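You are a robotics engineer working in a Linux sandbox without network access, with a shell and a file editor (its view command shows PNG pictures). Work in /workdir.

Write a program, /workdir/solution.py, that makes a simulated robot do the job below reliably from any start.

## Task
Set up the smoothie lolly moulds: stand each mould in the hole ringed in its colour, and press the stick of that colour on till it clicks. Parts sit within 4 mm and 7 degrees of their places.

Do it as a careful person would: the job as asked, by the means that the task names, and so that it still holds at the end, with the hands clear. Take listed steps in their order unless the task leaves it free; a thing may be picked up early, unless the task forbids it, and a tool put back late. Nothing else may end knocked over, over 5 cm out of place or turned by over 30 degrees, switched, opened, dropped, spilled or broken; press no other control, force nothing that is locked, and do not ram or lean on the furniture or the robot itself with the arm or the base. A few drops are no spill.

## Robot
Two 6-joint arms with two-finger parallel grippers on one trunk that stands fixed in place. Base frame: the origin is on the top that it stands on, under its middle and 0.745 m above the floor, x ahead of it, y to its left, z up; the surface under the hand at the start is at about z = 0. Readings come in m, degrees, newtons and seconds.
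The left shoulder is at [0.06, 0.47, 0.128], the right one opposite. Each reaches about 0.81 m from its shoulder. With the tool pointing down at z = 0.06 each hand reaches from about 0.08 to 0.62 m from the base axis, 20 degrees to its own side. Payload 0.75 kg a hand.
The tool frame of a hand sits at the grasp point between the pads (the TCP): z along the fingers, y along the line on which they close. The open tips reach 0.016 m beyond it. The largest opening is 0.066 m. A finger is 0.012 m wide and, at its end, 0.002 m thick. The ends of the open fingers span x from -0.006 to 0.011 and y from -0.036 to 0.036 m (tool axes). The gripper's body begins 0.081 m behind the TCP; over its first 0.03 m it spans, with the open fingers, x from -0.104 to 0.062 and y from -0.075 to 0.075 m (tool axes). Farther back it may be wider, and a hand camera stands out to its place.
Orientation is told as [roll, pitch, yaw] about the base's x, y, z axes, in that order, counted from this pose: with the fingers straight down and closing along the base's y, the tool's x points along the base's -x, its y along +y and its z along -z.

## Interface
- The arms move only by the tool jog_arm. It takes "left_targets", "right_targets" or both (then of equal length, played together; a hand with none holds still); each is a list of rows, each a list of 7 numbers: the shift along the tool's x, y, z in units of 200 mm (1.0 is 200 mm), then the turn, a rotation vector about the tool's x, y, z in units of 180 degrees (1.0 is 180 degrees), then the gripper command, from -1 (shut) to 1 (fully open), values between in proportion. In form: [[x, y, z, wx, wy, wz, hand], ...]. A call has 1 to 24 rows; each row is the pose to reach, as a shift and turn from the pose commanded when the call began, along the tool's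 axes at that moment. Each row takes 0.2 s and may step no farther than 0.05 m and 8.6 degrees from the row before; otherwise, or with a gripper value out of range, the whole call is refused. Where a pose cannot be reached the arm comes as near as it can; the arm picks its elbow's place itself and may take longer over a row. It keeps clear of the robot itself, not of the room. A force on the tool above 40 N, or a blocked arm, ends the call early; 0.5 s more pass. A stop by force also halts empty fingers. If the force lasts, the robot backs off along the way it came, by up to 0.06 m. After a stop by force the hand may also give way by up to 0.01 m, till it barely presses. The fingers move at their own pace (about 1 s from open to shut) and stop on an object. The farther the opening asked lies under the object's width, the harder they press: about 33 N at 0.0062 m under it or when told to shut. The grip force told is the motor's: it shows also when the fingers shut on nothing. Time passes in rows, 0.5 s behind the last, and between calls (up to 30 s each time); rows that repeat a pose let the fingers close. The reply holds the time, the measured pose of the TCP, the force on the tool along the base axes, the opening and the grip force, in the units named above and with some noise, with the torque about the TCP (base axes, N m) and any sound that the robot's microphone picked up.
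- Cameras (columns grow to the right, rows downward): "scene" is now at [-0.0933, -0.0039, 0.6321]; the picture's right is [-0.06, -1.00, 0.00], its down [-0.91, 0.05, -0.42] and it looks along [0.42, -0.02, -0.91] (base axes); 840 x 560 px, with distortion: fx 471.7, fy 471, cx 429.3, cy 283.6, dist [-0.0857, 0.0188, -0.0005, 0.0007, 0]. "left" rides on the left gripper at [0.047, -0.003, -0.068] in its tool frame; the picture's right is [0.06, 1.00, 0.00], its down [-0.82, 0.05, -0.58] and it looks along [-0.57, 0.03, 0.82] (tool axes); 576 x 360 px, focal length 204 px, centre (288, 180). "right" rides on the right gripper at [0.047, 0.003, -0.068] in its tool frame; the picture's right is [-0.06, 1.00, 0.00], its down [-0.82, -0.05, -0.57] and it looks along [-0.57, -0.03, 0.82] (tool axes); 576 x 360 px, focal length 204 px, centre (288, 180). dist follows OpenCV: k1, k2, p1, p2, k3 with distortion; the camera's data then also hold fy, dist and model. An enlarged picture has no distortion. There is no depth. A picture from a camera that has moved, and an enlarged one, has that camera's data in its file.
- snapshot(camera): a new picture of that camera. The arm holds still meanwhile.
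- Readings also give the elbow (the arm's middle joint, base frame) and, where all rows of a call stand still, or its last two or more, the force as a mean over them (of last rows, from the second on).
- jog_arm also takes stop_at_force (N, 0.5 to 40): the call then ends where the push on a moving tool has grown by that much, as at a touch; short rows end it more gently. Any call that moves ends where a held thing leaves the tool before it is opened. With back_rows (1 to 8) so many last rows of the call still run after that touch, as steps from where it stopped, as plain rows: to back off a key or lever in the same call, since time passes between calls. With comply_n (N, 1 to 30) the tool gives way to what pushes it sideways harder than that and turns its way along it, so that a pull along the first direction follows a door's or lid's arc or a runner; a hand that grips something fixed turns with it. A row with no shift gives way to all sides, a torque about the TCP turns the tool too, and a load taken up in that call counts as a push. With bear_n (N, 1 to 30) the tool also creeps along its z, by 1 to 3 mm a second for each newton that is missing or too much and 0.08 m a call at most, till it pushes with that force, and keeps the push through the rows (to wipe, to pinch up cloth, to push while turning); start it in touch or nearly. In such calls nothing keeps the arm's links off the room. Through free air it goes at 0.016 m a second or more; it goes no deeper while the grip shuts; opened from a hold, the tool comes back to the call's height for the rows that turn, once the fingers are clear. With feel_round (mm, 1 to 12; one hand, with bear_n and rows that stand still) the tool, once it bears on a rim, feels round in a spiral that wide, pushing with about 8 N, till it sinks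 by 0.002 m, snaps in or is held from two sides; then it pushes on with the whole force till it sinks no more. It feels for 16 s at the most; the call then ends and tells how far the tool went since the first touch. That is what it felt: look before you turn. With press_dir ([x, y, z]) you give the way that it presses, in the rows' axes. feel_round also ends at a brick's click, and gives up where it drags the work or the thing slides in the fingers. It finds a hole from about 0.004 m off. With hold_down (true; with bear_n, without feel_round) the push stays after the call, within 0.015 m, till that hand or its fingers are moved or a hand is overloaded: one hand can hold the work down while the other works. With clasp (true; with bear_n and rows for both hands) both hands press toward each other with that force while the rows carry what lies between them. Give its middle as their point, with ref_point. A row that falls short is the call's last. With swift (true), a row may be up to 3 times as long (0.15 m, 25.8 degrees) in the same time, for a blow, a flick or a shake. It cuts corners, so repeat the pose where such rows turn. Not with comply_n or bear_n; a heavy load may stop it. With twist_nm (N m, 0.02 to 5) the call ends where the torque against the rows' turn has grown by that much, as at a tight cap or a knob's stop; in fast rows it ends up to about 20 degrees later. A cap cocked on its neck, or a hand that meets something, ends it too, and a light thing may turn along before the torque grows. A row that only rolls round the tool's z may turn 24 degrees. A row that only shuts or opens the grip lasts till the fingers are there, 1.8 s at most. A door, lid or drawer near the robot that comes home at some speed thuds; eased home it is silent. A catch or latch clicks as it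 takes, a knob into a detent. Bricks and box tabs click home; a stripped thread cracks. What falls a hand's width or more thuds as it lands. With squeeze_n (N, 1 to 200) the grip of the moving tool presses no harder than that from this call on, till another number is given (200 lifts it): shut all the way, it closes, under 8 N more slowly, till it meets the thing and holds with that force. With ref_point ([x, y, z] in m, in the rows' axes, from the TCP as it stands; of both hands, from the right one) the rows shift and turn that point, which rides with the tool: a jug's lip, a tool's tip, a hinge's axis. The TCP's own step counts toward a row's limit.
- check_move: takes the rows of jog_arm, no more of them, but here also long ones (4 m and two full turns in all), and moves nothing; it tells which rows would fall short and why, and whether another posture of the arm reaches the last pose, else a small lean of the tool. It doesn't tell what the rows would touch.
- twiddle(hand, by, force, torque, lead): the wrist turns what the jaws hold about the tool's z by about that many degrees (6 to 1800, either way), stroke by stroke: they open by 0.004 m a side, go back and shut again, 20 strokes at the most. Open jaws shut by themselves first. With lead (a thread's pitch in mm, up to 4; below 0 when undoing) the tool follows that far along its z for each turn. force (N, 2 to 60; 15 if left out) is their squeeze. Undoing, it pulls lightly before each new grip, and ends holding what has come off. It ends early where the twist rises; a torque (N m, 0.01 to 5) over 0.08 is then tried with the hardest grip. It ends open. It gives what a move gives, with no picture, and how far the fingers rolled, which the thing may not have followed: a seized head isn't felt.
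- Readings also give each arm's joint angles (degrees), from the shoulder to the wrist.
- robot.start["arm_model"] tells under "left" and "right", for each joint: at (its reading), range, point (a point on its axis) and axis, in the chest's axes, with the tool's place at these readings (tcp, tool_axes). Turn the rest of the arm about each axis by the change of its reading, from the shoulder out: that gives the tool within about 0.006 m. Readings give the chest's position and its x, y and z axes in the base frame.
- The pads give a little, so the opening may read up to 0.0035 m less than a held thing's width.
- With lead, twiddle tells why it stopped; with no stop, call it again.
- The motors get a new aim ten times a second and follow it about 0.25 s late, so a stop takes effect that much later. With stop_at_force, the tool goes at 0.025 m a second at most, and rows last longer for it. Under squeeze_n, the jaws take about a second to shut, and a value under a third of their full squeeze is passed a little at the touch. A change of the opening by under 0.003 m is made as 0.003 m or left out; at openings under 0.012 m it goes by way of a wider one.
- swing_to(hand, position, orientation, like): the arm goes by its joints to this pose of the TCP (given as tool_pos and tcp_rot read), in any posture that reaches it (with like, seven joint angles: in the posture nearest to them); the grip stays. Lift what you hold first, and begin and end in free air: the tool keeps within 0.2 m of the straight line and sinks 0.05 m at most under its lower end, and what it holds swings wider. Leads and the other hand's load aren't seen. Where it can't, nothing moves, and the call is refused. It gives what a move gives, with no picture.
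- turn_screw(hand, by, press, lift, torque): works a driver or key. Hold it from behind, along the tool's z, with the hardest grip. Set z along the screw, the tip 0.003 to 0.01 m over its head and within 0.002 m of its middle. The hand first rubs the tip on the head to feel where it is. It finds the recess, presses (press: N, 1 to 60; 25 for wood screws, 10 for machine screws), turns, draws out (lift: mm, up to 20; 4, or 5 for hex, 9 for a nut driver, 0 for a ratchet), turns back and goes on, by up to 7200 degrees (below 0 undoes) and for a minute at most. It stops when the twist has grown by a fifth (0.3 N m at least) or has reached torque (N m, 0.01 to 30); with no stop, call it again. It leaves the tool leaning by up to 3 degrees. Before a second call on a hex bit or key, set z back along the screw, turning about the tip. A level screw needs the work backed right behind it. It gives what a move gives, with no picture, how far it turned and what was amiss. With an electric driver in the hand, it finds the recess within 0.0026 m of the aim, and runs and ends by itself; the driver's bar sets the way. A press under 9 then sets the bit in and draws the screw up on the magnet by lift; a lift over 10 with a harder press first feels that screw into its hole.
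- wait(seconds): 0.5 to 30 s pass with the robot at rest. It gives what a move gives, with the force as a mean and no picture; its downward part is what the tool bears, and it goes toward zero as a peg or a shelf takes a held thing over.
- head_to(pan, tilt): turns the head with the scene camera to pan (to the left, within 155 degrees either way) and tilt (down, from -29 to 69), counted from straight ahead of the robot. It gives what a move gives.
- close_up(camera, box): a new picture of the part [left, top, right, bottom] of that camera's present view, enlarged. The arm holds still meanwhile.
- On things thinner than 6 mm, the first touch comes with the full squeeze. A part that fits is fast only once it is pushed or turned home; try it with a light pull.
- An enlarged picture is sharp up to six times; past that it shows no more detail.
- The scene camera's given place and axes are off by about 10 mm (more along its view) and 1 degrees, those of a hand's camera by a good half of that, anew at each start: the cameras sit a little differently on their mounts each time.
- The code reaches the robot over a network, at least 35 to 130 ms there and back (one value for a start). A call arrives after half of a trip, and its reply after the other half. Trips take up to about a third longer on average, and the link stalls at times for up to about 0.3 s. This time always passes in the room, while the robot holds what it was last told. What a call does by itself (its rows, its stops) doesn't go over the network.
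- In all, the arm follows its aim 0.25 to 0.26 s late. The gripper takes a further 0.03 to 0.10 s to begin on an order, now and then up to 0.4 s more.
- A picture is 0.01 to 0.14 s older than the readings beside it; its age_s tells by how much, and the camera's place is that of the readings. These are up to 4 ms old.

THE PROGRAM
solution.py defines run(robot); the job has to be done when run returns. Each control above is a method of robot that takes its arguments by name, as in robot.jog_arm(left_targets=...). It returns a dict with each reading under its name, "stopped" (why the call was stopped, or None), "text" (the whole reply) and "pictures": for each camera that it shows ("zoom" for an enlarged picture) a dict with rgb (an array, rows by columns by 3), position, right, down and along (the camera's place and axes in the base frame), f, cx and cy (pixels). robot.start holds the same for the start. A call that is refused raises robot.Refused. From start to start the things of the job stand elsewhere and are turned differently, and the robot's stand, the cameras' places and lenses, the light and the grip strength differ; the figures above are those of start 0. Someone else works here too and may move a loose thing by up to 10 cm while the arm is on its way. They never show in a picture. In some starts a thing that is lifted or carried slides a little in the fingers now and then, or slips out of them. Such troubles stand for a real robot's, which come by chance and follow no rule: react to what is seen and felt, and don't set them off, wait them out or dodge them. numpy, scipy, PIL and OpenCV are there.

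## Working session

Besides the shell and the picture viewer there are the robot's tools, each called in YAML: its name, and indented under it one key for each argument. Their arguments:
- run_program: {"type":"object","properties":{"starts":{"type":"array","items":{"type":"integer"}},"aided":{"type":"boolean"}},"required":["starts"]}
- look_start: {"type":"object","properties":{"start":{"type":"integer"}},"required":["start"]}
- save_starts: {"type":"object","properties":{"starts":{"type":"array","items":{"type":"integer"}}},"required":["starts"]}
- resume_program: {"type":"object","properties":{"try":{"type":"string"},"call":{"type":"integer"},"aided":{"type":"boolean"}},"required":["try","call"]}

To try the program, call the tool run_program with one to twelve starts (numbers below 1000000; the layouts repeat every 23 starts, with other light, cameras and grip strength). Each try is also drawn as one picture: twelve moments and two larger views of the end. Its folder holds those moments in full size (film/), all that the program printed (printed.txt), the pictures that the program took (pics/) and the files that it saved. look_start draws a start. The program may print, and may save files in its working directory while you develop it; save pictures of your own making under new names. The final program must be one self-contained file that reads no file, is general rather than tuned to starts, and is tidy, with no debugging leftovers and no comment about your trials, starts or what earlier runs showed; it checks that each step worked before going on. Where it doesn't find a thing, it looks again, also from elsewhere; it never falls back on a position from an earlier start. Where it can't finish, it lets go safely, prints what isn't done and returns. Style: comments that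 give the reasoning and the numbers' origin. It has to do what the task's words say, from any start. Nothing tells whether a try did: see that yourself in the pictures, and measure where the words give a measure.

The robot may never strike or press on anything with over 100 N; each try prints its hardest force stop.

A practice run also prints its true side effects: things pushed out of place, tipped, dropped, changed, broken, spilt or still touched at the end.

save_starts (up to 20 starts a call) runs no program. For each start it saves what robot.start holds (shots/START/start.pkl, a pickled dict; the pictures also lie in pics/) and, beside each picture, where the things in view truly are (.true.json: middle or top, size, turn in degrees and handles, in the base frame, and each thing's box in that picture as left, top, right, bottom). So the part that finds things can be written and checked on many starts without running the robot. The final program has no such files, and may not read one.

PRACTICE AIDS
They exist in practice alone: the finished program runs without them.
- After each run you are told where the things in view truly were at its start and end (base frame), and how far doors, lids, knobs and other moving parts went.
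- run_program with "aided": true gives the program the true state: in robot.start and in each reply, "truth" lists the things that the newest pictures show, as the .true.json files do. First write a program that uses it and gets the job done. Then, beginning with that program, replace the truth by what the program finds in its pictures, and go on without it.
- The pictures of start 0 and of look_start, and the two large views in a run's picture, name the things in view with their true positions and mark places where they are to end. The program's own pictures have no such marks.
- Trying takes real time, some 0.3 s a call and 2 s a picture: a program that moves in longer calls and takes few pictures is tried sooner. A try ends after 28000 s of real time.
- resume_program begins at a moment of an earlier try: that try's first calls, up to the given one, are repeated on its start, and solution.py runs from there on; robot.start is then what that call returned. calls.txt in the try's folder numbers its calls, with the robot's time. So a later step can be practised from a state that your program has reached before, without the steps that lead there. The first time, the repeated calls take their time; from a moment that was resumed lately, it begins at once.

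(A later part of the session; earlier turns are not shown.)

```bash
cd /workdir; cat src/d_vision.py
```

```text
# --------------------------------------------------------------------------
# Seeing: a thing's known outline is laid over a picture and moved until it
# lies on the colour edges. That gives its pose without any depth picture.
# --------------------------------------------------------------------------

# Each plastic lies on one ray in the plane of log colour ratios, whatever the
# shading. Per colour: the ray's angle, how sharply it is told from its
# neighbours, and the chroma at which it counts not at all and in full. Orange
# shares its ray with wood and differs by chroma alone.
PLASTICS = {
    "purple": (305, 0.8, 0.05, 0.30),
    "blue": (236, 1.2, 0.12, 0.45),
    "green": (142, 0.8, 0.05, 0.35),
    "yellow": (82, 3.0, 0.10, 0.70),
    "orange": (59, 2.5, 0.10, 1.00),
    "red": (30, 2.0, 0.15, 0.65),
}
COLOURS = list(PLASTICS)  # the order in which the leaflet lists them
TINTS = dict(PLASTICS, dark=(0, 0, 0.15, 0.4), paper=(0, 0, 0.1, 0.35))


def tintness(rgb, tint):
    """How far each pixel lies along a plastic's ray, or how "dark" or like "paper" it is."""
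    log = np.log(rgb + 8)
    if tint == "dark":
        return 0.4 * (5.2 - log.max(axis=-1))
    a = (log[..., 0] - log[..., 1]) * 0.7071
    b = (log[..., 0] + log[..., 1] - 2 * log[..., 2]) * 0.4082
    if tint == "paper":
        return 0.6 - np.hypot(a, b) - np.maximum(4.6 - log[..., 1], 0)
    angle, sharp = TINTS[tint][:2]
    cos, sin = math.cos(math.radians(angle)), math.sin(math.radians(angle))
    along, across = a * cos + b * sin, np.abs(b * cos - a * sin)
    return along - sharp * np.maximum(across - 0.07 * np.abs(along) - 0.02, 0)


def likeness(value, tint):
    """A tintness as a share from 0 (not that tint) to 1 (surely)."""
    none, full = TINTS[tint][2:]
    return np.clip((value - none) / (full - none), 0, 1)


class View:
    """A picture with its lens and the pose of its camera."""

    def __init__(self, picture):
        self.rgb = cv2.GaussianBlur(picture["rgb"].astype(np.float32), (0, 0), 0.8)
        self.height, self.width = self.rgb.shape[:2]
        self.focal = np.array([picture["f"], picture.get("fy", picture["f"])])
        # cx, cy count from the picture's corner, array indices from a pixel's middle.
        self.centre = np.array([picture["cx"], picture["cy"]]) - 0.5
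        self.dist = picture.get("dist")
        self.told = squared(frame(np.array([picture["right"], picture["down"], picture["along"]]).T, picture["position"]))
        self.pose = self.told
        self.blinds = []  # convex polygons of the picture that the fingers cover
        self.gap = None  # the tool's pose, and half the room between the fingers
        self.maps = {}

    def project(self, points):
        local = (points - self.pose[:3, 3]) @ self.pose[:3, :3]
        flat = local[..., :2] / np.maximum(local[..., 2:], 0.004)
        if self.dist is not None:
            k1, k2, p1, p2, k3 = self.dist
            x, y = np.moveaxis(np.clip(flat, -2, 2), -1, 0)
            r = x * x + y * y
            gain = 1 + r * (k1 + r * (k2 + r * k3))
            flat = np.stack([x * gain + 2 * p1 * x * y + p2 * (r + 2 * x * x),
                             y * gain + 2 * p2 * x * y + p1 * (r + 2 * y * y)], -1)
        return flat * self.focal + self.centre

    def point_at(self, pixel, height):
        """Where the ray through a pixel meets the level plane at that height."""
        flat = (np.asarray(pixel, float) - self.centre) / self.focal
        if self.dist is not None:
            flat = cv2.undistortPoints(flat.reshape(1, 1, 2), np.eye(3), np.array(self.dist))[0, 0]
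        ray = self.pose[:3, :3] @ np.r_[flat, 1.0]
        return self.pose[:3, 3] + ray * (height - self.pose[2, 3]) / min(ray[2], -0.05)

    def scale(self, pose):
        """Pixels to the metre at the distance of that pose."""
        return self.focal[0] / max((pose[:3, 3] - self.pose[:3, 3]) @ self.pose[:3, 2], 0.05)

    def shows(self, points):
        """Which points are in the picture and not behind the fingers. Nothing between them is."""
        pixels = self.project(points)
        seen = ((pixels > 3) & (pixels < [self.width - 4, self.height - 4])).all(axis=-1)
        for blind in self.blinds:
            tool, half = self.gap
            seen &= ~within(blind, pixels, 4.0) | (np.abs((points - tool[:3, 3]) @ tool[:3, 1]) < half - 0.002)
        return seen

    def map(self, tint):
        """Each pixel's likeness to a tint. "glare" is where all around is pure white, so that nothing can be told."""
        if tint == "glare" and tint not in self.maps:
            self.maps[tint] = cv2.erode((self.rgb.min(axis=2) > 240).astype(np.float32), np.ones((11, 11)))
        elif tint not in self.maps:
            self.maps[tint] = cv2.GaussianBlur(likeness(tintness(self.rgb, tint), tint), (0, 0), 1.0)
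        return self.maps[tint]

    def sample(self, tint, pixels):
        index = np.rint(pixels).astype(int)
        return self.map(tint)[np.clip(index[..., 1], 0, self.height - 1),
                              np.clip(index[..., 0], 0, self.width - 1)]


def hull_of(pixels):
    return cv2.convexHull(pixels.astype(np.float32), returnPoints=False).ravel()


def sides_of(polygon):
    """Lengths and outward normals of a convex polygon's sides."""
    sides = np.roll(polygon, -1, axis=0) - polygon
    lengths = np.maximum(np.linalg.norm(sides, axis=1), 1e-9)
    return lengths, np.c_[sides[:, 1], -sides[:, 0]] / lengths[:, None]


def within(polygon, pixels, margin=0.0):
    normals = sides_of(polygon)[1]
    return (pixels @ normals.T - (polygon * normals).sum(axis=1)).max(axis=-1) < margin


class Edge:
    """Points on one edge of a thing, with normals in the picture that point out of its tint.

    A shade edge has the tint on both sides and is darker where the normals point.
    A glossy one may mirror what is beside it and lose its tint, so any step there counts a little.
    """

    def __init__(self, points, normals, tint, shade=False, glossy=False):
        self.points, self.normals, self.tint, self.shade, self.glossy = points, normals, tint, shade, glossy

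    def only(self, keep):
        return Edge(self.points[keep], self.normals[keep], self.tint, self.shade, self.glossy)


def rim_of(view, points, spacing):
    """Evenly spaced points round the outline of a convex piece, their normals, the outline."""
    pixels = view.project(points)
    order = hull_of(pixels)
    points, polygon = points[order], pixels[order]
    lengths, normals = sides_of(polygon)
    ends = np.cumsum(lengths)
    count = int(np.clip(ends[-1] / spacing, 8, 200))
    along = (np.arange(count) + 0.5) * ends[-1] / count
    side = np.searchsorted(ends, along)
    rest = ((ends[side] - along) / lengths[side])[:, None]
    return points[side] * rest + np.roll(points, -1, axis=0)[side] * (1 - rest), normals[side], polygon


def silhouette(view, pose, pieces, tint, spacing=3.0, glossy=False):
    """The outer edge of a thing that is made of convex pieces."""
    rims = [rim_of(view, apply(pose, piece), spacing) for piece in pieces]
    all_points, all_normals = [], []
    for i, (points, normals, _) in enumerate(rims):
        beside = view.project(points) + 2 * normals
        keep = np.ones(len(points), bool)
        for j, other in enumerate(rims):
            if j != i:
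                keep &= ~within(other[2], beside)
        all_points.append(points[keep])
        all_normals.append(normals[keep])
    return Edge(np.vstack(all_points), np.vstack(all_normals), tint, glossy=glossy)


def find_edge(view, edge, pixels, reach):
    """Along each normal: how far off the picture's edge lies, how clear it is (0 to 1), and whether it is sure."""
    steps = np.arange(-reach - 4, reach + 4.01, 0.5)
    grid = pixels[:, None] + edge.normals[:, None] * steps[:, None]
    along = (edge.normals[:, ::-1] * [1.2, -1.2])[:, None]
    rgb = sum(cv2.remap(view.rgb, (grid + side * along).astype(np.float32), None, cv2.INTER_LINEAR,
                        borderMode=cv2.BORDER_REPLICATE) for side in (-1, 0, 1)) / 3
    slope = np.zeros(rgb.shape[:2])
    slope[:, 1:-1] = np.linalg.norm(rgb[:, 2:] - rgb[:, :-2], axis=2)
    value = cv2.blur(np.clip(tintness(rgb, edge.tint), -0.2, TINTS[edge.tint][3] + 0.1), (3, 1))
    inner, outer = np.roll(value, 5, axis=1), np.roll(value, -5, axis=1)
    if edge.shade:
        light = np.log(rgb.sum(axis=2) + 20)
        drop = np.clip((np.roll(light, 4, axis=1) - np.roll(light, -4, axis=1)) / 0.25, 0, 1) * np.clip(outer / 0.1, 0, 1)
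    else:
        # Glossy sides mirror the grey board and keep little of their colour, so a small drop counts.
        drop = np.clip((inner - outer) / 0.15, 0, 1) * (1 - 0.5 * likeness(outer, edge.tint))
        drop *= np.clip(inner / 0.1, 0, 1) * (0.65 + 0.35 * likeness(inner, edge.tint))
    peak = (slope >= np.roll(slope, 1, axis=1)) & (slope > np.roll(slope, -1, axis=1)) & (np.abs(steps) <= reach)
    # An outline is a sharp step; colour that fades over a curved side is not. Grain makes steps of about 1.5 levels.
    step = peak * np.maximum(slope - 0.35 * (np.roll(slope, 6, axis=1) + np.roll(slope, -6, axis=1)), 0)
    step /= step + 1.5
    clear = step * np.maximum(drop, 0.7 * edge.glossy)
    best = np.clip(np.argmax(clear * np.exp(-0.5 * (steps / reach) ** 2), axis=1), 1, len(steps) - 2)
    row = np.arange(len(best))
    a, b, c = slope[row, best - 1], slope[row, best], slope[row, best + 1]
    offset = steps[best] + 0.25 * np.clip((a - c) / np.minimum(a - 2 * b + c, -1e-3), -1, 1)
    return offset, clear[row, best], ((step * drop)[row, best] > 0.2) | (clear[row, best] > 0.5)


def visible_edges(view, thing, pose, others=()):
    """The thing's edges at that pose, without what is off the picture or behind others."""
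    edges = [edge.only(view.shows(edge.points)) for edge in thing.edges(view, pose)]
    edges = [edge for edge in edges if len(edge.points)]
    if others and edges:
        points = np.vstack([edge.points for edge in edges])
        towards = view.pose[:3, 3] - points
        length = np.linalg.norm(towards, axis=1, keepdims=True)
        # Things are at most 0.13 m tall, so only the last 0.16 m of a ray can be blocked.
        rays = points[:, None] + (towards * np.minimum(1, 0.16 / length))[:, None] * np.linspace(0.03, 1, 36)[:, None]
        free = room(rays.reshape(-1, 3), others, 0.002).reshape(len(points), -1).min(axis=1) > 0.0015
        parts = np.split(free, np.cumsum([len(edge.points) for edge in edges])[:-1])
        edges = [edge.only(part) for edge, part in zip(edges, parts) if part.any()]
    return edges


def slide_onto(view, thing, pose, others, reach):
    """Shifts the thing across the picture, by up to the reach, to where its outline has the best contrast."""
    scale = view.scale(pose)
    reach *= scale
    grid = np.linspace(-reach, reach, 2 * int(min(reach / 1.5, 16)) + 1)
    shifts = np.stack(np.meshgrid(grid, grid), -1).reshape(-1, 1, 2)
    total, count = np.zeros(len(shifts)), 0
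    for edge in visible_edges(view, thing, pose, others):
        if not edge.shade:
            pixels, out = view.project(edge.points[::2]) + shifts, edge.normals[::2] * max(2.5, reach / 12)
            total += (view.sample(edge.tint, pixels - out) - view.sample(edge.tint, pixels + out)).sum(axis=1)
            count += len(out)
    best = np.argmax(total * (1 - 0.1 * (shifts[:, 0] ** 2).sum(axis=1) / reach ** 2))
    return shifted(pose, view.pose[:3, :2] @ shifts[best, 0] / scale), total[best] / max(count, 20)


class Fit:
    """A fitted pose, how many points of its outline were sought, and how many lay on an edge."""

    def __init__(self, pose, sought, count, information):
        self.pose, self.sought, self.count, self.information = pose, sought, count, information
        self.quality = count / max(sought, 1)

    def good(self, quality=0.5, count=30):
        return self.quality >= quality and self.count >= count


def fit(views, thing, prior, spread, others=(), start=None, reach=0.006):
    """Robust least squares of the outline on the pictures' edges.

    spread says how far the thing may be from the prior pose: tilt and yaw in
    degrees, level shift and height in metres. Edges are sought within the reach
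    at first and ever nearer from then on. An edge point counts as good to
    1.5 pixels only, as neighbours share their errors.
    """
    tilt, yaw, level, height = spread
    stiffness = 1 / np.r_[np.radians([tilt, tilt, yaw]), level, level, height] ** 2
    pose = prior if start is None else start
    reaches = [np.clip(reach * views[-1].scale(pose), 4, 24)]
    while reaches[-1] > 2:
        reaches.append(max(reaches[-1] * 0.65, 2))
    for reach in reaches + [2]:
        rows, offsets, weights, sure = [np.zeros((0, 6))], [np.zeros(0)], [np.zeros(0)], [np.zeros(0, bool)]
        for view in views:
            for edge in visible_edges(view, thing, pose, others):
                pixels = view.project(edge.points)
                offset, weight, certain = find_edge(view, edge, pixels, reach)
                moved = view.project(edge.points + 1e-5 * np.eye(3)[:, None])
                gradient = (((moved - pixels) * edge.normals).sum(axis=2) / 1e-5).T
                rows.append(np.c_[np.cross(edge.points - pose[:3, 3], gradient), gradient])
                offsets.append(offset)
                weights.append(weight)
                sure.append(certain)
        rows, offsets, weights = np.vstack(rows), np.concatenate(offsets), np.concatenate(weights)
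        drift = np.r_[turn_vector(pose[:3, :3] @ prior[:3, :3].T), pose[:3, 3] - prior[:3, 3]]
        step = np.zeros(6)
        for scale in (0.6, 0.4, 0.25, 0.25):
            weight = weights / (1 + ((offsets - rows @ step) / (scale * reach)) ** 2) ** 2 / 1.5 ** 2
            information = rows.T @ (rows * weight[:, None])
            step = np.linalg.solve(information + np.diag(stiffness), rows.T @ (weight * offsets) - stiffness * drift)
        pose = squared(frame(turn(step[:3]) @ pose[:3, :3], pose[:3, 3] + step[3:]))
    count = int((np.concatenate(sure) & (np.abs(offsets - rows @ step) < 1.2)).sum())
    return Fit(pose, len(weights), count, information)
```

```bash
cd /workdir; cat src/e_arm.py
```

```text
# --------------------------------------------------------------------------
# Moving an arm whose joints stick and whose readings are off.
# --------------------------------------------------------------------------

POINTING_DOWN = np.diag([-1.0, 1.0, -1.0])
FULL_OPENING = 0.066
SHUT = 0.0


class Setback(Exception):
    """A step did not go as planned; the job goes on from a fresh look."""


def aimed(heading, lean=0.0):
    """A tool that points down, camera behind, leaning its fingers forward along the heading."""
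    return yawed(heading) @ turn([0, -math.radians(lean), 0]) @ POINTING_DOWN


def small_motion(values):
    """A pose from three degrees and three millimetres."""
    return frame(turn(np.radians(values[:3])), np.asarray(values[3:]) / 1000)


class Link:
    """The robot, and its newest readings."""

    def __init__(self, robot):
        self.robot, self.reading = robot, robot.start
        self.heard = set()

    def call(self, name, **arguments):
        try:
            reply = getattr(self.robot, name)(**arguments)
        except self.robot.Refused as refusal:
            raise Setback(f"{name} was refused: {refusal}")
        if "left_tool_pos" in reply:
            self.reading = reply
        self.heard.update(re.findall("[a-z]+", str(reply.get("heard", ""))))
        return reply

    def picture(self, camera, box=None):
        if box is None:
            return View(self.call("snapshot", camera=camera)["pictures"][camera])
        return View(self.call("close_up", camera=camera, box=[int(v) for v in box])["pictures"]["zoom"])


class Arm:
    """One arm. Poses given to it and told by it are true ones, once it is calibrated."""

    def __init__(self, link, side):
        start = link.robot.start
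        self.link, self.side = link, side
        self.chain = Chain(start["arm_model"][side], frame(np.array(start["chest axes"]).T, start["chest position"]))
        self.shoulder = self.chain.points[1]
        self.limits = self.chain.limits + [1.5, -1.5]
        self.limits[0] = -63.5, 75.3  # check_move: beyond -65 and 76 degrees the waist meets the arm's foot
        self.limits[[2, 4], 0] = 17, 8  # a straight elbow or wrist cannot steer
        self.lens = View(start["pictures"][side])
        self.told_mount = inverse(self.told_pose()) @ self.lens.told
        self.mount = self.told_mount
        self.set_errors(np.zeros(18))
        self.lag = np.zeros(6)  # how far each joint's aim lies beyond the joint
        self.aim_opening = self.opening
        self.calibrated = False
        self.held = self.hold = self.held_width = None  # the part in the fingers, its pose in the tool's frame

    def set_errors(self, errors):
        """Six joint zeros, then how the arm's foot and how its hand sit off their told places."""
        self.errors, self.zeros = errors, errors[:6]
        self.foot = frame(None, self.shoulder) @ small_motion(errors[6:12]) @ frame(None, -self.shoulder)
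        self.tip = small_motion(errors[12:])

    def told_pose(self):
        reading = self.link.reading
        rot = Rotation.from_euler("xyz", reading[self.side + "_tcp_rot"], degrees=True).as_matrix()
        return frame(rot @ POINTING_DOWN, reading[self.side + "_tool_pos"])

    @property
    def joints(self):
        """The joint readings, refined by the tool's pose, which is told more finely."""
        told = np.array(self.link.reading[self.side + "_joint angles"])[self.chain.used]
        fine = self.chain.solve(self.told_pose())
        return fine if fine is not None and np.abs(fine - told).max() < 1.0 else told

    @property
    def opening(self):
        return self.link.reading[self.side + "_width"]

    @property
    def pose(self):
        return self.pose_at(self.joints)

    def pose_at(self, joints):
        return self.foot @ self.chain.pose(joints + self.zeros) @ self.tip

    def solve(self, pose):
        """Joints for a pose, well inside their ranges, elbow and wrist not stretched; or None."""
        joints = self.chain.solve(inverse(self.foot) @ pose @ inverse(self.tip))
        if joints is None:
            return None
        joints = joints - self.zeros
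        return joints if (joints > self.limits[:, 0]).all() and (joints < self.limits[:, 1]).all() else None

    def permits(self, path):
        """Whether the robot's own guard against self-collision lets the arm through these postures."""
        base, rows, before = inverse(self.told_pose()), [], np.zeros(3)
        for index in np.unique(np.linspace(0, len(path) - 1, 24).astype(int)):
            step = base @ self.chain.pose(path[index])
            spin = turn_vector(step[:3, :3])
            # Past half a turn, the rotation vector has to go on the way it began.
            before = min((spin, spin - 2 * math.pi * unit(spin)), key=lambda vector: np.linalg.norm(vector - before))
            rows.append(np.r_[step[:3, 3] / 0.2, before / math.pi, 1].tolist())
        return "fall short" not in self.link.call("check_move", **{self.side + "_targets": rows})["text"]

    def seen_from(self, view, pose):
        """Puts a picture's camera where it is with the hand at that pose, and masks the fingers."""
        view.pose, view.blinds, view.gap = pose @ self.mount, [], (pose, self.opening / 2)
        for body in Fingers(self.opening).bodies:
            pixels = view.project(apply(pose, body))
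            view.blinds.append(pixels[hull_of(pixels)])
        return view

    def look(self, box=None):
        """A picture from the hand; the thing that it holds is put where the hand is."""
        view = self.seen_from(self.link.picture(self.side, box), self.pose)
        if self.held:
            self.held.pose = self.pose @ self.hold
        return view

    def find_mount(self, views):
        """The fingers' outline in the hand's pictures shows where the camera sits on the hand.

        It may be off by 8 mm along its view and by half that across; the search goes four times as far.
        """
        for view in views:
            view.pose, view.blinds = self.told_mount, []
        fingers, fits = Fingers(self.opening), []
        for view in views[:3]:
            tries = [slide_onto(view, fingers, frame(None, self.told_mount[:3, 2] * depth), (), 0.016)
                     for depth in np.linspace(-0.032, 0.032, 17)]
            for start, _ in sorted(tries, key=lambda attempt: -attempt[1])[:3]:
                fits.append(fit(views, fingers, np.eye(4), (0.5, 0.5, 0.008, 0.008), start=start, reach=0.005))
        best = max(fits, key=lambda found: found.quality)
        if best.good(0.7):
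            self.mount = inverse(best.pose) @ self.told_mount
        return best.good(0.7)

    def slack(self, joints):
        """How far each joint's aim must lead before friction lets go, in degrees.

        Four fifths of what slow back-and-forth moves measure, so that corrections
        never overshoot. The shoulder's friction grows with the arm's reach.
        """
        wrist = self.chain.forward(joints)[1][4] - self.shoulder
        return np.array([0.10, 0.1 + 1.3 * math.hypot(wrist[0], wrist[1]), 0.28, 0.08, 0.13, 0.08])

    def jog(self, poses, base, **options):
        """One call: told poses as rows that count from the pose now commanded."""
        grip = float(np.clip(2 * self.aim_opening / FULL_OPENING - 1, -1, 1))
        steps = [inverse(base) @ pose for pose in poses]
        rows = [np.r_[step[:3, 3] / 0.2, turn_vector(step[:3, :3]) / math.pi, grip].tolist() for step in steps]
        return self.link.call("jog_arm", **{self.side + "_targets": rows}, **options)

    def follow(self, path, tolerance=0.035):
        """Goes through a list of joint postures, leading each moving joint by its friction.

        A tool that ends farther than the tolerance from its aim has met something.
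        """
        for first in range(0, len(path), 22):
            start, lead = self.joints, self.lag
            before, aims = start, []
            for joints in path[first:first + 22]:
                change = joints - before
                lead = np.where(np.abs(change) > 0.02, np.sign(change) * self.slack(joints), lead)
                aims.append(joints + lead)
                before = joints
            poses = [self.chain.pose(aim) for aim in aims]
            reply = self.jog(poses + poses[-1:], self.chain.pose(start + self.lag))
            now = self.joints
            slack = self.slack(now)
            pulled = (now - start) * np.sign(lead) > 0.15
            self.lag = np.where(pulled, lead, np.clip(aims[-1] - now, -slack, slack))
            if reply["stopped"]:
                self.lag = np.zeros(6)
                raise Setback(f"the {self.side} arm was stopped: {reply['stopped']}")
            if np.linalg.norm(self.chain.pose(now)[:3, 3] - self.chain.pose(before)[:3, 3]) > tolerance:
                self.lag = aims[-1] - now
                raise Setback(f"the {self.side} arm fell short of its aim")

    def line(self, start, joints, end, step):
        """Joint postures along a straight line between two poses, or None."""
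        shift, spin = end[:3, 3] - start[:3, 3], turn_vector(end[:3, :3] @ start[:3, :3].T)
        count = int(max(np.linalg.norm(shift) / step, math.degrees(np.linalg.norm(spin)) / 5)) + 1
        path = []
        for share in np.arange(1, count + 1) / count:
            after = self.solve(frame(turn(spin * share) @ start[:3, :3], start[:3, 3] + shift * share))
            if after is None or np.abs(after - joints).max() > 30:
                return None
            path.append(after)
            joints = after
        return path

    def glide(self, pose, step, tolerance=0.035):
        path = self.line(self.pose, self.joints, pose, step)
        if path is None:
            raise Setback(f"the {self.side} arm cannot reach that way")
        self.follow(path, tolerance)

    def settle(self, pose, point=(0, 0, 0), level=0.0006, height=0.0015, rounds=5):
        """Creeps up on a pose till the given point of the tool is that near its place."""
        for _ in range(rounds):
            joints, now = self.joints, self.pose
            miss = apply(pose, point) - apply(now, point)
            spin = turn_vector(pose[:3, :3] @ now[:3, :3].T)
            if math.hypot(miss[0], miss[1]) < level and abs(miss[2]) < height and np.linalg.norm(spin) < 0.02:
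                break
            _, points, axes = self.chain.forward(joints)
            weights = 1 / np.r_[level, level, height, 0.015, 0.015, 0.015]
            jacobian = np.r_[np.cross(axes, apply(now, point) - points).T, axes.T] * math.radians(1) * weights[:, None]
            wanted = np.r_[miss, spin] * weights
            # A joint that has to turn back through its friction lands less surely, so it is
            # left out of a small correction if the others can make up for it.
            step = np.linalg.solve(jacobian.T @ jacobian + 0.05 * np.eye(6), jacobian.T @ wanted)
            cost = 0.3 + 8 * np.abs(np.sign(step) * self.slack(joints) - self.lag) ** 2 / (0.05 + step ** 2)
            if np.linalg.norm(miss) < 0.005:
                step = np.linalg.solve(jacobian.T @ jacobian + np.diag(cost), jacobian.T @ wanted)
            step[np.abs(step) < 0.03] = 0
            count = int(max(np.linalg.norm(miss) / 0.015, np.abs(step).max() / 3)) + 1
            self.follow([joints + step * (i + 1) / count for i in range(count)])

    def grip(self, opening, rows=3, **options):
        self.aim_opening = opening
        return self.jog([np.eye(4)] * rows, np.eye(4), **options)

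    def has_lost(self):
        """Whether the fingers have closed so far that they hold nothing. Of a thin rim only a picture can tell."""
        return self.opening < 0.4 * self.held_width - 0.002

    def bear(self, force, rows=8, over=None, **options):
        """Pushes straight down with that force, steering back over a pose if one is given. The push stays."""
        now = self.pose
        step = np.eye(4) if over is None else inverse(now) @ shifted(over, UP * (now[2, 3] - over[2, 3]))
        shares = np.minimum(np.arange(1, rows + 1) / 4, 1)
        poses = [frame(turn(turn_vector(step[:3, :3]) * share), step[:3, 3] * share) for share in shares]
        down = self.told_pose()[:3, :3].T @ -UP
        self.jog(poses, np.eye(4), bear_n=force, press_dir=down.tolist(), **options)

    def ease_off(self):
        """Takes a push back to the least there is, which leaves each joint leading by its friction."""
        self.bear(1, 12)
        lower = self.chain.solve(shifted(self.told_pose(), -0.002 * UP))
        self.lag = np.zeros(6) if lower is None else np.clip((lower - self.joints) / 0.1, -1, 1) * self.slack(lower)

    def calibrate(self, sightings):
        """Fits the errors to (joints, true camera pose, information about it, its centre) sightings.

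        Priors: joint zeros 3 degrees (the readings are off by 2 to 6), the foot as
        much as the scene camera that fixed the world's frame, the hand very little.
        """
        spread = np.r_[[3.0] * 6, [0.7] * 3, [8.0] * 3, [0.4] * 3, [1.0] * 3]

        def misses(errors):
            self.set_errors(errors)
            parts = [errors / spread]
            for joints, camera, weight, centre in sightings:
                off = self.pose_at(joints) @ self.mount @ inverse(camera)
                parts.append(weight @ np.r_[turn_vector(off[:3, :3]), apply(off, centre) - centre])
            return np.concatenate(parts)

        result = least_squares(misses, self.errors, loss="soft_l1", f_scale=2.0, x_scale=spread)
        return np.abs(misses(result.x)[18:]).reshape(-1, 6).max(axis=1)
```

```bash
cd /workdir; cat src/f_scene.py
```

```text
# --------------------------------------------------------------------------
# Where everything is, from the camera on the head.
# --------------------------------------------------------------------------

def heading_of(pose, axis=0):
    return math.degrees(math.atan2(pose[1, axis], pose[0, axis]))


def tilt_of(pose):
    return angle_between(pose[:3, 2], UP)


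def stand_guesses(view, count=6):
    """Rough poses of the stand, the best first: where a plan of the table shows rings on the grid of the holes."""
    cell, yaws = 0.003, range(-90, 90, 3)
    plan = np.stack(np.meshgrid(np.arange(0.0, 0.6, cell), np.arange(-0.45, 0.45, cell), STAND_TOP, indexing="ij"), -1)[:, :, 0]
    pixels, shown = view.project(plan), view.shows(plan)
    radius = np.hypot(*np.mgrid[-11:12, -11:12]) * cell
    band, outside, inside = (radius > 0.019) & (radius < 0.0245), (radius > 0.028) & (radius < 0.033), radius < 0.014
    kernel = band / band.sum() - outside / outside.sum() - inside / inside.sum()
    rings = np.max([cv2.filter2D(view.sample(colour, pixels) * shown, -1, kernel) for colour in COLOURS], axis=0)
    # Six pale rings are to count for more than three bright ones, and glare may hide one.
    rings = np.maximum(np.sqrt(rings.clip(0)), 0.15 * cv2.filter2D(view.sample("glare", pixels) * shown, -1, band / band.sum()))
    rings = cv2.dilate(rings, np.ones((3, 3)))
    totals = np.array([sum(np.roll(rings, -step[:2], (0, 1)) for step in np.rint(HOLES @ yawed(yaw).T / cell).astype(int))
                       for yaw in yaws])
    for _ in range(count):
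        best, row, column = np.unravel_index(totals.argmax(), totals.shape)
        yield frame(yawed(yaws[best]), plan[row, column])
        totals[:, np.linalg.norm(plan - plan[row, column], axis=2) < 0.03] = 0


def patches_of(view, colour, count=14):
    """The middles of the part-sized patches that have more of a colour than their surroundings."""
    strength = view.map(colour)
    blobs = cv2.GaussianBlur(strength, (0, 0), 8) - cv2.GaussianBlur(strength, (0, 0), 20)
    rows, columns = np.nonzero((blobs >= cv2.dilate(blobs, np.ones((21, 21)))) & (blobs > 0.03))
    return np.c_[columns, rows][np.argsort(-blobs[rows, columns])[:count]]


def levelling(stand_pose, camera):
    """The least move of the camera that makes the stand level at its true height."""
    tip = frame(None, camera) @ frame(swing(stand_pose[:3, 2], UP)) @ frame(None, -camera)
    ray = (tip @ stand_pose)[:3, 3] - camera
    return frame(None, ray * (STAND_TOP - (tip @ stand_pose)[2, 3]) / ray[2]) @ tip


class Camera:
    """A camera that stands still for a while: its whole view, and enlarged pictures of parts of it."""

    def __init__(self, take):
        self.take, self.whole = take, take(None)

    def around(self, point, radius=0.09):
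        whole = self.whole
        size = np.array([whole.width, whole.height])
        half = radius * whole.focal[0] / np.linalg.norm(point - whole.pose[:3, 3]) * size / size[1]
        half = np.minimum(half, size / 2 - 1)
        middle = np.clip(whole.project(point), half + 1, size - half - 1)
        return self.take(np.r_[middle - half, middle + half])


class Scene:
    """The things' poses, in a base frame that is levelled on the stand."""

    def __init__(self, link, arms):
        self.link = link
        self.correction = np.eye(4)  # from the scene camera's told pose to its true one
        self.stand = self.board = self.leaflet = self.rack = None
        self.sockets = []  # where sticks hung in the rack
        self.moulds = {colour: Mould(colour) for colour in COLOURS}
        self.sticks = {colour: Stick(colour) for colour in COLOURS}
        # The head's mast leans back from its foot at the origin; each arm stands on a plate and a turret.
        self.robot_parts = [Post(frame(turn([0, -0.15, 0])), 0.04, 0.7), Post(np.eye(4), 0.06, 0.07)]
        self.feet = [arm.shoulder * [1, 1, 0] for arm in arms]
        for foot in self.feet:
            self.robot_parts += [Post(frame(None, foot), 0.115, 0.025), Post(frame(None, foot), 0.075, 0.16)]

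    def parts(self):
        return [part for part in [*self.moulds.values(), *self.sticks.values()] if part.pose is not None]

    def solids(self, but=()):
        things = [self.stand, self.board, self.leaflet, self.rack] + self.parts()
        return [thing for thing in things if thing is not None and thing not in but]

    def screens(self, thing):
        """What can hide a thing. The board never does, and the leaflet's face is flat."""
        return self.solids((thing, self.board))

    def missing(self):
        return [part for part in [*self.sticks.values(), *self.moulds.values()] if part.pose is None]

    def join(self, mould, stick):
        """From the click on, the two are one thing."""
        del self.sticks[stick.colour]
        self.moulds[mould.colour] = Lolly(mould, stick)
        return self.moulds[mould.colour]

    def head_picture(self, box):
        view = self.link.picture("scene", box)
        view.pose = view.told @ self.correction
        return view

    def level_on_stand(self, camera):
        """Finds the stand. Its rings give the camera's true tilt and height, which its mount leaves in doubt."""
        tries = []
        for guess in stand_guesses(camera.whole):
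            stand, view = Stand(guess), camera.around(guess[:3, 3], 0.10)
            stand.read_colours(view, guess)
            start = slide_onto(view, stand, guess, (), 0.012)[0]
            tries.append((fit([view], stand, guess, (3, 5, 0.02, 0.03), start=start, reach=0.008), stand, view))
            dbg("guess", guess, tries[-1][0])
            if tries[-1][0].good(0.85, 200):
                break
        # A guess that is off by one hole still fits four rings of the six.
        found, stand, view = max(tries, key=lambda entry: entry[0].count * entry[0].quality)
        if not found.good(0.5, 200):
            return False
        move = levelling(found.pose, view.pose[:3, 3])
        self.correction = inverse(view.told) @ move @ view.pose
        camera.whole.pose = camera.whole.told @ self.correction
        stand.pose = move @ found.pose
        self.stand = stand
        self.find_sheets(camera.whole)
        return True

    def track_stand(self, camera):
        """Finds the stand again and tells how far it has been moved. What stands in it has gone along."""
        stand, was = self.stand, self.stand.pose
        group = [stand] + [part for part in self.parts() if self.over(stand, part.pose[:3, 3])]
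        places = [inverse(was) @ thing.pose for thing in group]

        def move_to(pose):
            for thing, place in zip(group, places):
                thing.pose = squared(pose @ place)

        def guesses():
            yield was
            view = camera.whole
            move_to(was)
            look = Outline(was, [edge for thing in group for edge in visible_edges(view, thing, thing.pose, self.screens(thing))])
            steps = np.linspace(-0.1, 0.1, 5)
            slid = [slide_onto(view, look, was @ frame(yawed(yaw), (x, y, 0)), (), 0.028)
                    for x in steps for y in steps for yaw in range(-30, 31, 6)]
            for pose, _ in sorted(slid, key=lambda entry: -entry[1])[:3]:
                yield self.dropped_to(view, pose, STAND_TOP)

        for guess in guesses():
            move_to(guess)
            view = camera.around(guess[:3, 3], 0.11)
            for reach in (0.006, 0.003):
                found = fit([view], stand, stand.pose, (0.01, 3, 0.005, 0.00001), self.screens(stand), reach=reach)
                move_to(found.pose)
            dbg("stand", found, (stand.pose - was)[:3, 3] * 1000)
            if found.good(0.5, 80):
                return np.abs(apply(stand.pose, stand.bounds) - apply(was, stand.bounds)).max()
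        move_to(was)
        raise Setback("the stand was not found again")

    def find_sheets(self, view):
        """The board that the stand is on, and the leaflet that leans back behind it."""
        under = frame(self.stand.pose[:3, :3], self.stand.pose[:3, 3] * [1, 1, 0])
        lean = turn([0, math.radians(LEAFLET_LEAN), 0])
        searches = (("board", board_at, [frame(None, (x, y, 0)) for x in (-0.03, 0.03) for y in (-0.12, -0.06, 0, 0.06, 0.12)]),
                    ("leaflet", leaflet_at, [frame(lean, (x, y, 0)) for x in (0.18, 0.22) for y in np.arange(-0.2, 0.21, 0.04)]))
        for name, make, offsets in searches:
            sheet, hiding = make(None), self.solids((self.board, self.leaflet))
            slid = sorted((slide_onto(view, sheet, under @ offset, hiding, 0.028) for offset in offsets), key=lambda s: -s[1])
            fits = [fit([view], sheet, self.dropped_to(view, pose, 0.0), (0.2, 4, 0.02, 0.0005), hiding, reach=0.02)
                    for pose, _ in slid[:3]]
            best = max(fits, key=lambda found: found.count)
            if best.good(0.3, 40):
                setattr(self, name, make(best.pose))
            elif getattr(self, name) is None:
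                # Unseen, it is taken to fill all the room that was searched for it.
                sheet = make(under @ offsets[0] @ frame(None, (0, -offsets[0][1, 3], 0)))
                sheet.bounds[:, 1] += offsets[0][1, 3], offsets[-1][1, 3]
                setattr(self, name, sheet)

    @staticmethod
    def dropped_to(view, pose, height):
        """The pose moved along its line of sight to that height."""
        camera = view.pose[:3, 3]
        return frame(pose[:3, :3], camera + (pose[:3, 3] - camera) * (height - camera[2]) / (pose[2, 3] - camera[2]))

    def over(self, block, point, margin=0.0):
        """Whether a point is above a level block's top, grown by the margin."""
        local = apply(inverse(block.pose), point)[:2]
        return (local > block.bounds[0, :2] - margin).all() and (local < block.bounds[1, :2] + margin).all()

    def can_rest(self, part, pose, ground, doubt=0.0):
        """Whether there is something at that height to bear the part, if its place is known to the doubt."""
        point = apply(pose, part.middle)
        upright = tilt_of(pose) < 30
        if upright and part.kind == "stick":
            if ground == RACK_TOP:
                return self.over(self.board, point, doubt) and not self.over(self.stand, point, 0.01 - doubt)
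            return ground > RACK_TOP and self.over(self.stand, point, doubt)
        if ground == 0.0:
            return not self.over(self.board, point, -doubt) and room(point[None], [self.leaflet])[0] > 0.005 - doubt
        if ground == BOARD_TOP:
            blocks = [block for block in (self.rack, self.stand) if block is not None]
            return self.over(self.board, point, doubt) and not any(self.over(b, point, -doubt) for b in blocks)
        if ground == STAND_FLOOR:
            return upright and self.over(self.stand, point, doubt)
        block = {STAND_TOP: self.stand, RACK_TOP: self.rack}.get(ground)
        return block is not None and self.over(block, point, doubt)

    def free_ground(self, part, size):
        """Points on the board or the table with that much level room round them, where either arm may work."""
        others = self.solids((part, self.board)) + self.robot_parts
        for x, y in itertools.product(np.arange(-0.21, 0.151, 0.03), np.arange(-0.28, 0.561, 0.04)):
            point = apply(self.stand.pose, [x, y, -0.03])
            on_board = self.over(self.board, point, -size)
            if (room(point[None], others, 0.1)[0] > size + 0.025 and (on_board or not self.over(self.board, point, size))
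                    and min(np.linalg.norm(point - foot) for foot in self.feet) > 0.26):
                yield np.r_[point[:2], on_board * BOARD_TOP]

    def explain(self, view, part, pixel, seeds=()):
        """The best (merit, fit, ground) of a part, resting in any way, to the patch of its colour at that pixel."""
        grounds = (0.0, BOARD_TOP, STAND_FLOOR, STAND_TOP, RACK_TOP, STAND_FLOOR + MOULD_LENGTH - PLUG_DEPTH / 2)
        screens, fits = self.screens(part), []

        def attempt(pose, ground):
            lean = 4 if ground == STAND_FLOOR else 1  # a hole leaves room for that
            found = fit([view], part, pose, (lean, 20, 0.008, 0.001), screens, reach=0.008)
            sunk = room(apply(found.pose, np.vstack(part.pieces[:2])), self.parts()).min() < -0.008
            if found.good(0.2, 10) and self.can_rest(part, found.pose, ground, 0.001) and not sunk:
                fits.append((self.merit(view, part, found.pose) * found.quality ** 3, found, ground))
                fits.sort(key=lambda entry: -entry[0])

        for _, found, ground in seeds:
            attempt(found.pose, ground)
        for (tilt, height), ground in itertools.product(part.rests, grounds):
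            guesses = []
            for heading in range(0, 360, 24) if tilt else (heading_of(self.stand.pose),):
                rot = yawed(heading) @ turn([0, math.radians(tilt), 0])
                anchor = rot @ part.middle * (0.8 if tilt else 0.3)
                pose = frame(rot, view.point_at(pixel, ground + height + anchor[2]) - anchor)
                if not self.can_rest(part, pose, ground, 0.02):
                    break
                slid, contrast = slide_onto(view, part, pose, screens, 0.035 if tilt else 0.025)
                guesses.append((contrast, self.dropped_to(view, slid, pose[2, 3])))
            for contrast, pose in sorted(guesses, key=lambda guess: -guess[0])[:2]:
                if contrast > 0.05:
                    attempt(pose, ground)
        # Of a part that lies, the long sides fit as well if it is slid along them or turned end for end.
        for merit, found, ground in fits[:2]:
            if merit > 0 and tilt_of(found.pose) > 45 and not fits[0][1].good(0.8):
                middle = frame(None, apply(found.pose, part.bounds.mean(axis=0)))
                along = unit(found.pose[:3, 2] * [1, 1, 0])
                for flip, shift in itertools.product((0, 180), (0, -0.012, 0.012, -0.024, 0.024)):
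                    attempt(shifted(middle @ frame(yawed(flip)) @ inverse(middle) @ found.pose, along * shift), ground)
        return [entry for entry in fits if entry[0] > 0 and entry[1].good(0.35, 14)][:1]

    def merit(self, view, part, pose):
        """The length of outline that a pose shows, weighed by how much of the part's colour lies within."""
        edges = visible_edges(view, part, pose, self.screens(part))
        pixels = np.vstack([view.project(edge.points) for edge in edges] or [np.zeros((1, 2))])
        inward = np.vstack([pixels + (pixels.mean(axis=0) - pixels) * share for share in (0.25, 0.5, 0.75)])
        return len(pixels) / view.scale(pose) * (view.sample(part.colour, inward).mean() - 0.3)

    def lodged(self, part, pose, doubt):
        """Whether a part at that pose touches something and sinks into nothing, give or take the doubt."""
        gaps = [min(room(points, self.solids((part,))).min(), points[:, 2].min())
                for points in (apply(pose, piece) for piece in part.pieces)]
        return min(gaps) < doubt and min(gaps[:2]) > -doubt  # a blade may be in a hole or under the rack

    def tumbled(self, view, part, pixel):
        """Like explain, for a part that has fallen and leans at any angle. Its apparent size tells its height."""
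        screens, guesses, fits = self.screens(part), [], []
        for tilt, height in itertools.product(np.linspace(0, math.pi, 9), (0.035, 0.065, 0.1, 0.13)):
            for heading in np.linspace(0, 360, int(1 + 15 * math.sin(tilt)), endpoint=False):
                rot = yawed(heading) @ turn([0, tilt, 0])
                pose, contrast = slide_onto(view, part, frame(rot, view.point_at(pixel, height) - rot @ part.middle), screens, 0.03)
                if contrast > 0.1 and self.lodged(part, pose, 0.025):
                    guesses.append((contrast * self.merit(view, part, pose), pose))
        for _, guess in sorted(guesses, key=lambda entry: -entry[0])[:10]:
            for spin in (0, 90) if part.kind == "stick" else (0,):
                found = fit([view], part, guess @ frame(yawed(spin)), (20, 20, 0.02, 0.02), screens, reach=0.008)
                found = fit([view], part, found.pose, (20, 20, 0.01, 0.01), screens, reach=0.005)
                if found.good(0.6, 60) and self.lodged(part, found.pose, 0.007):
                    fits.append((self.merit(view, part, found.pose) * found.quality ** 3, found))
        return sorted(fits, key=lambda entry: -entry[0])[:1]

    def locate(self, camera, part):
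        """Finds a part anew: the whole picture suggests places, and enlarged pictures decide."""
        whole = camera.whole
        patches = patches_of(whole, part.colour)
        places = sorted((entry for pixel in patches for entry in self.explain(whole, part, pixel)), key=lambda entry: -entry[0])

        def closer_looks():
            for rough in places[:3]:
                middle = apply(rough[1].pose, part.middle * 0.5)
                view = camera.around(middle)
                yield from self.explain(view, part, view.project(middle), [rough])
            points = [whole.point_at(pixel, 0.06) for pixel in patches] if self.rack is not None else []
            for point in [point for point in points if room(point[None], [self.leaflet])[0] > 0][:5]:
                view = camera.around(point)
                # With its added freedom it has to fit clearly better than a plain way of resting.
                yield from ((0.85 * merit, found) for merit, found in self.tumbled(view, part, view.project(point)))

        best = (0.003, None)  # a part in plain view has a merit of 0.01 to 0.05
        for entry in closer_looks():
            best = max(best, entry, key=lambda entry: entry[0])
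            if best[1] and best[1].good(0.8, 60):
                break
        dbg("locate", part, best[1], best[0], len(places))
        if best[1] and best[1].good(0.55, 40):
            part.pose = best[1].pose

    def locate_missing(self, camera):
        """Whether all parts are known now. A second pass helps one that is half hidden by a later find."""
        for _ in range(2):
            for part in self.missing():
                if part.kind != "stick":
                    self.find_rack()
                self.locate(camera, part)
        self.find_rack()
        return not self.missing()

    def find_rack(self):
        """The rack reaches a little beyond the sticks that hang in it."""
        points = [stick.pose[:3, 3] for stick in self.sticks.values()
                  if stick.pose is not None and tilt_of(stick.pose) < 20 and not self.over(self.stand, stick.pose[:3, 3])]
        if self.rack is None and len(points) >= 4:
            self.sockets, local = points, apply(inverse(self.board.pose), np.array(points))
            self.rack = Block(self.board.pose, np.r_[local.min(axis=0)[:2] - RACK_MARGIN, 0],
                              np.r_[local.max(axis=0)[:2] + RACK_MARGIN, RACK_TOP])

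    def confirm(self, camera, part):
        """Forgets a part's pose if it is seen not to be there, or if it is hidden and a hand has missed it there."""
        view, screens = camera.around(part.pose[:3, 3]), self.screens(part)
        found = fit([view], part, part.pose, (2.0, 5.0, 0.003, 0.001), screens, reach=0.004)
        if not found.good(0.7):
            leaning = fit([view], part, part.pose, (6.0, 5.0, 0.008, 0.001), screens, reach=0.009)
            found = max(found, leaning, key=lambda result: result.quality)
        dbg("confirm", part, found)
        if found.good(0.55, 30):
            # One picture from so far says little about height, so that is kept.
            part.pose = self.dropped_to(view, found.pose, part.pose[2, 3])
        elif found.sought >= 40 or part.doubted:
            part.pose = None

    def survey(self):
        """With the hands out of the way: finds what is not known yet or no longer where it was."""
        camera = Camera(self.head_picture)
        self.track_stand(camera)
        last = {part: part.pose for part in self.parts()}
        for part in last:
            self.confirm(camera, part)
        if self.rack is not None:
            # A stick that has fallen onto a part hides it, so sticks are sought before a part is given up.
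            for stick in self.sticks.values():
                if stick.pose is None:
                    self.locate(camera, stick)
            for part in self.missing():
                if part in last:
                    part.pose = last[part]
                    self.confirm(camera, part)
        self.locate_missing(camera)
```

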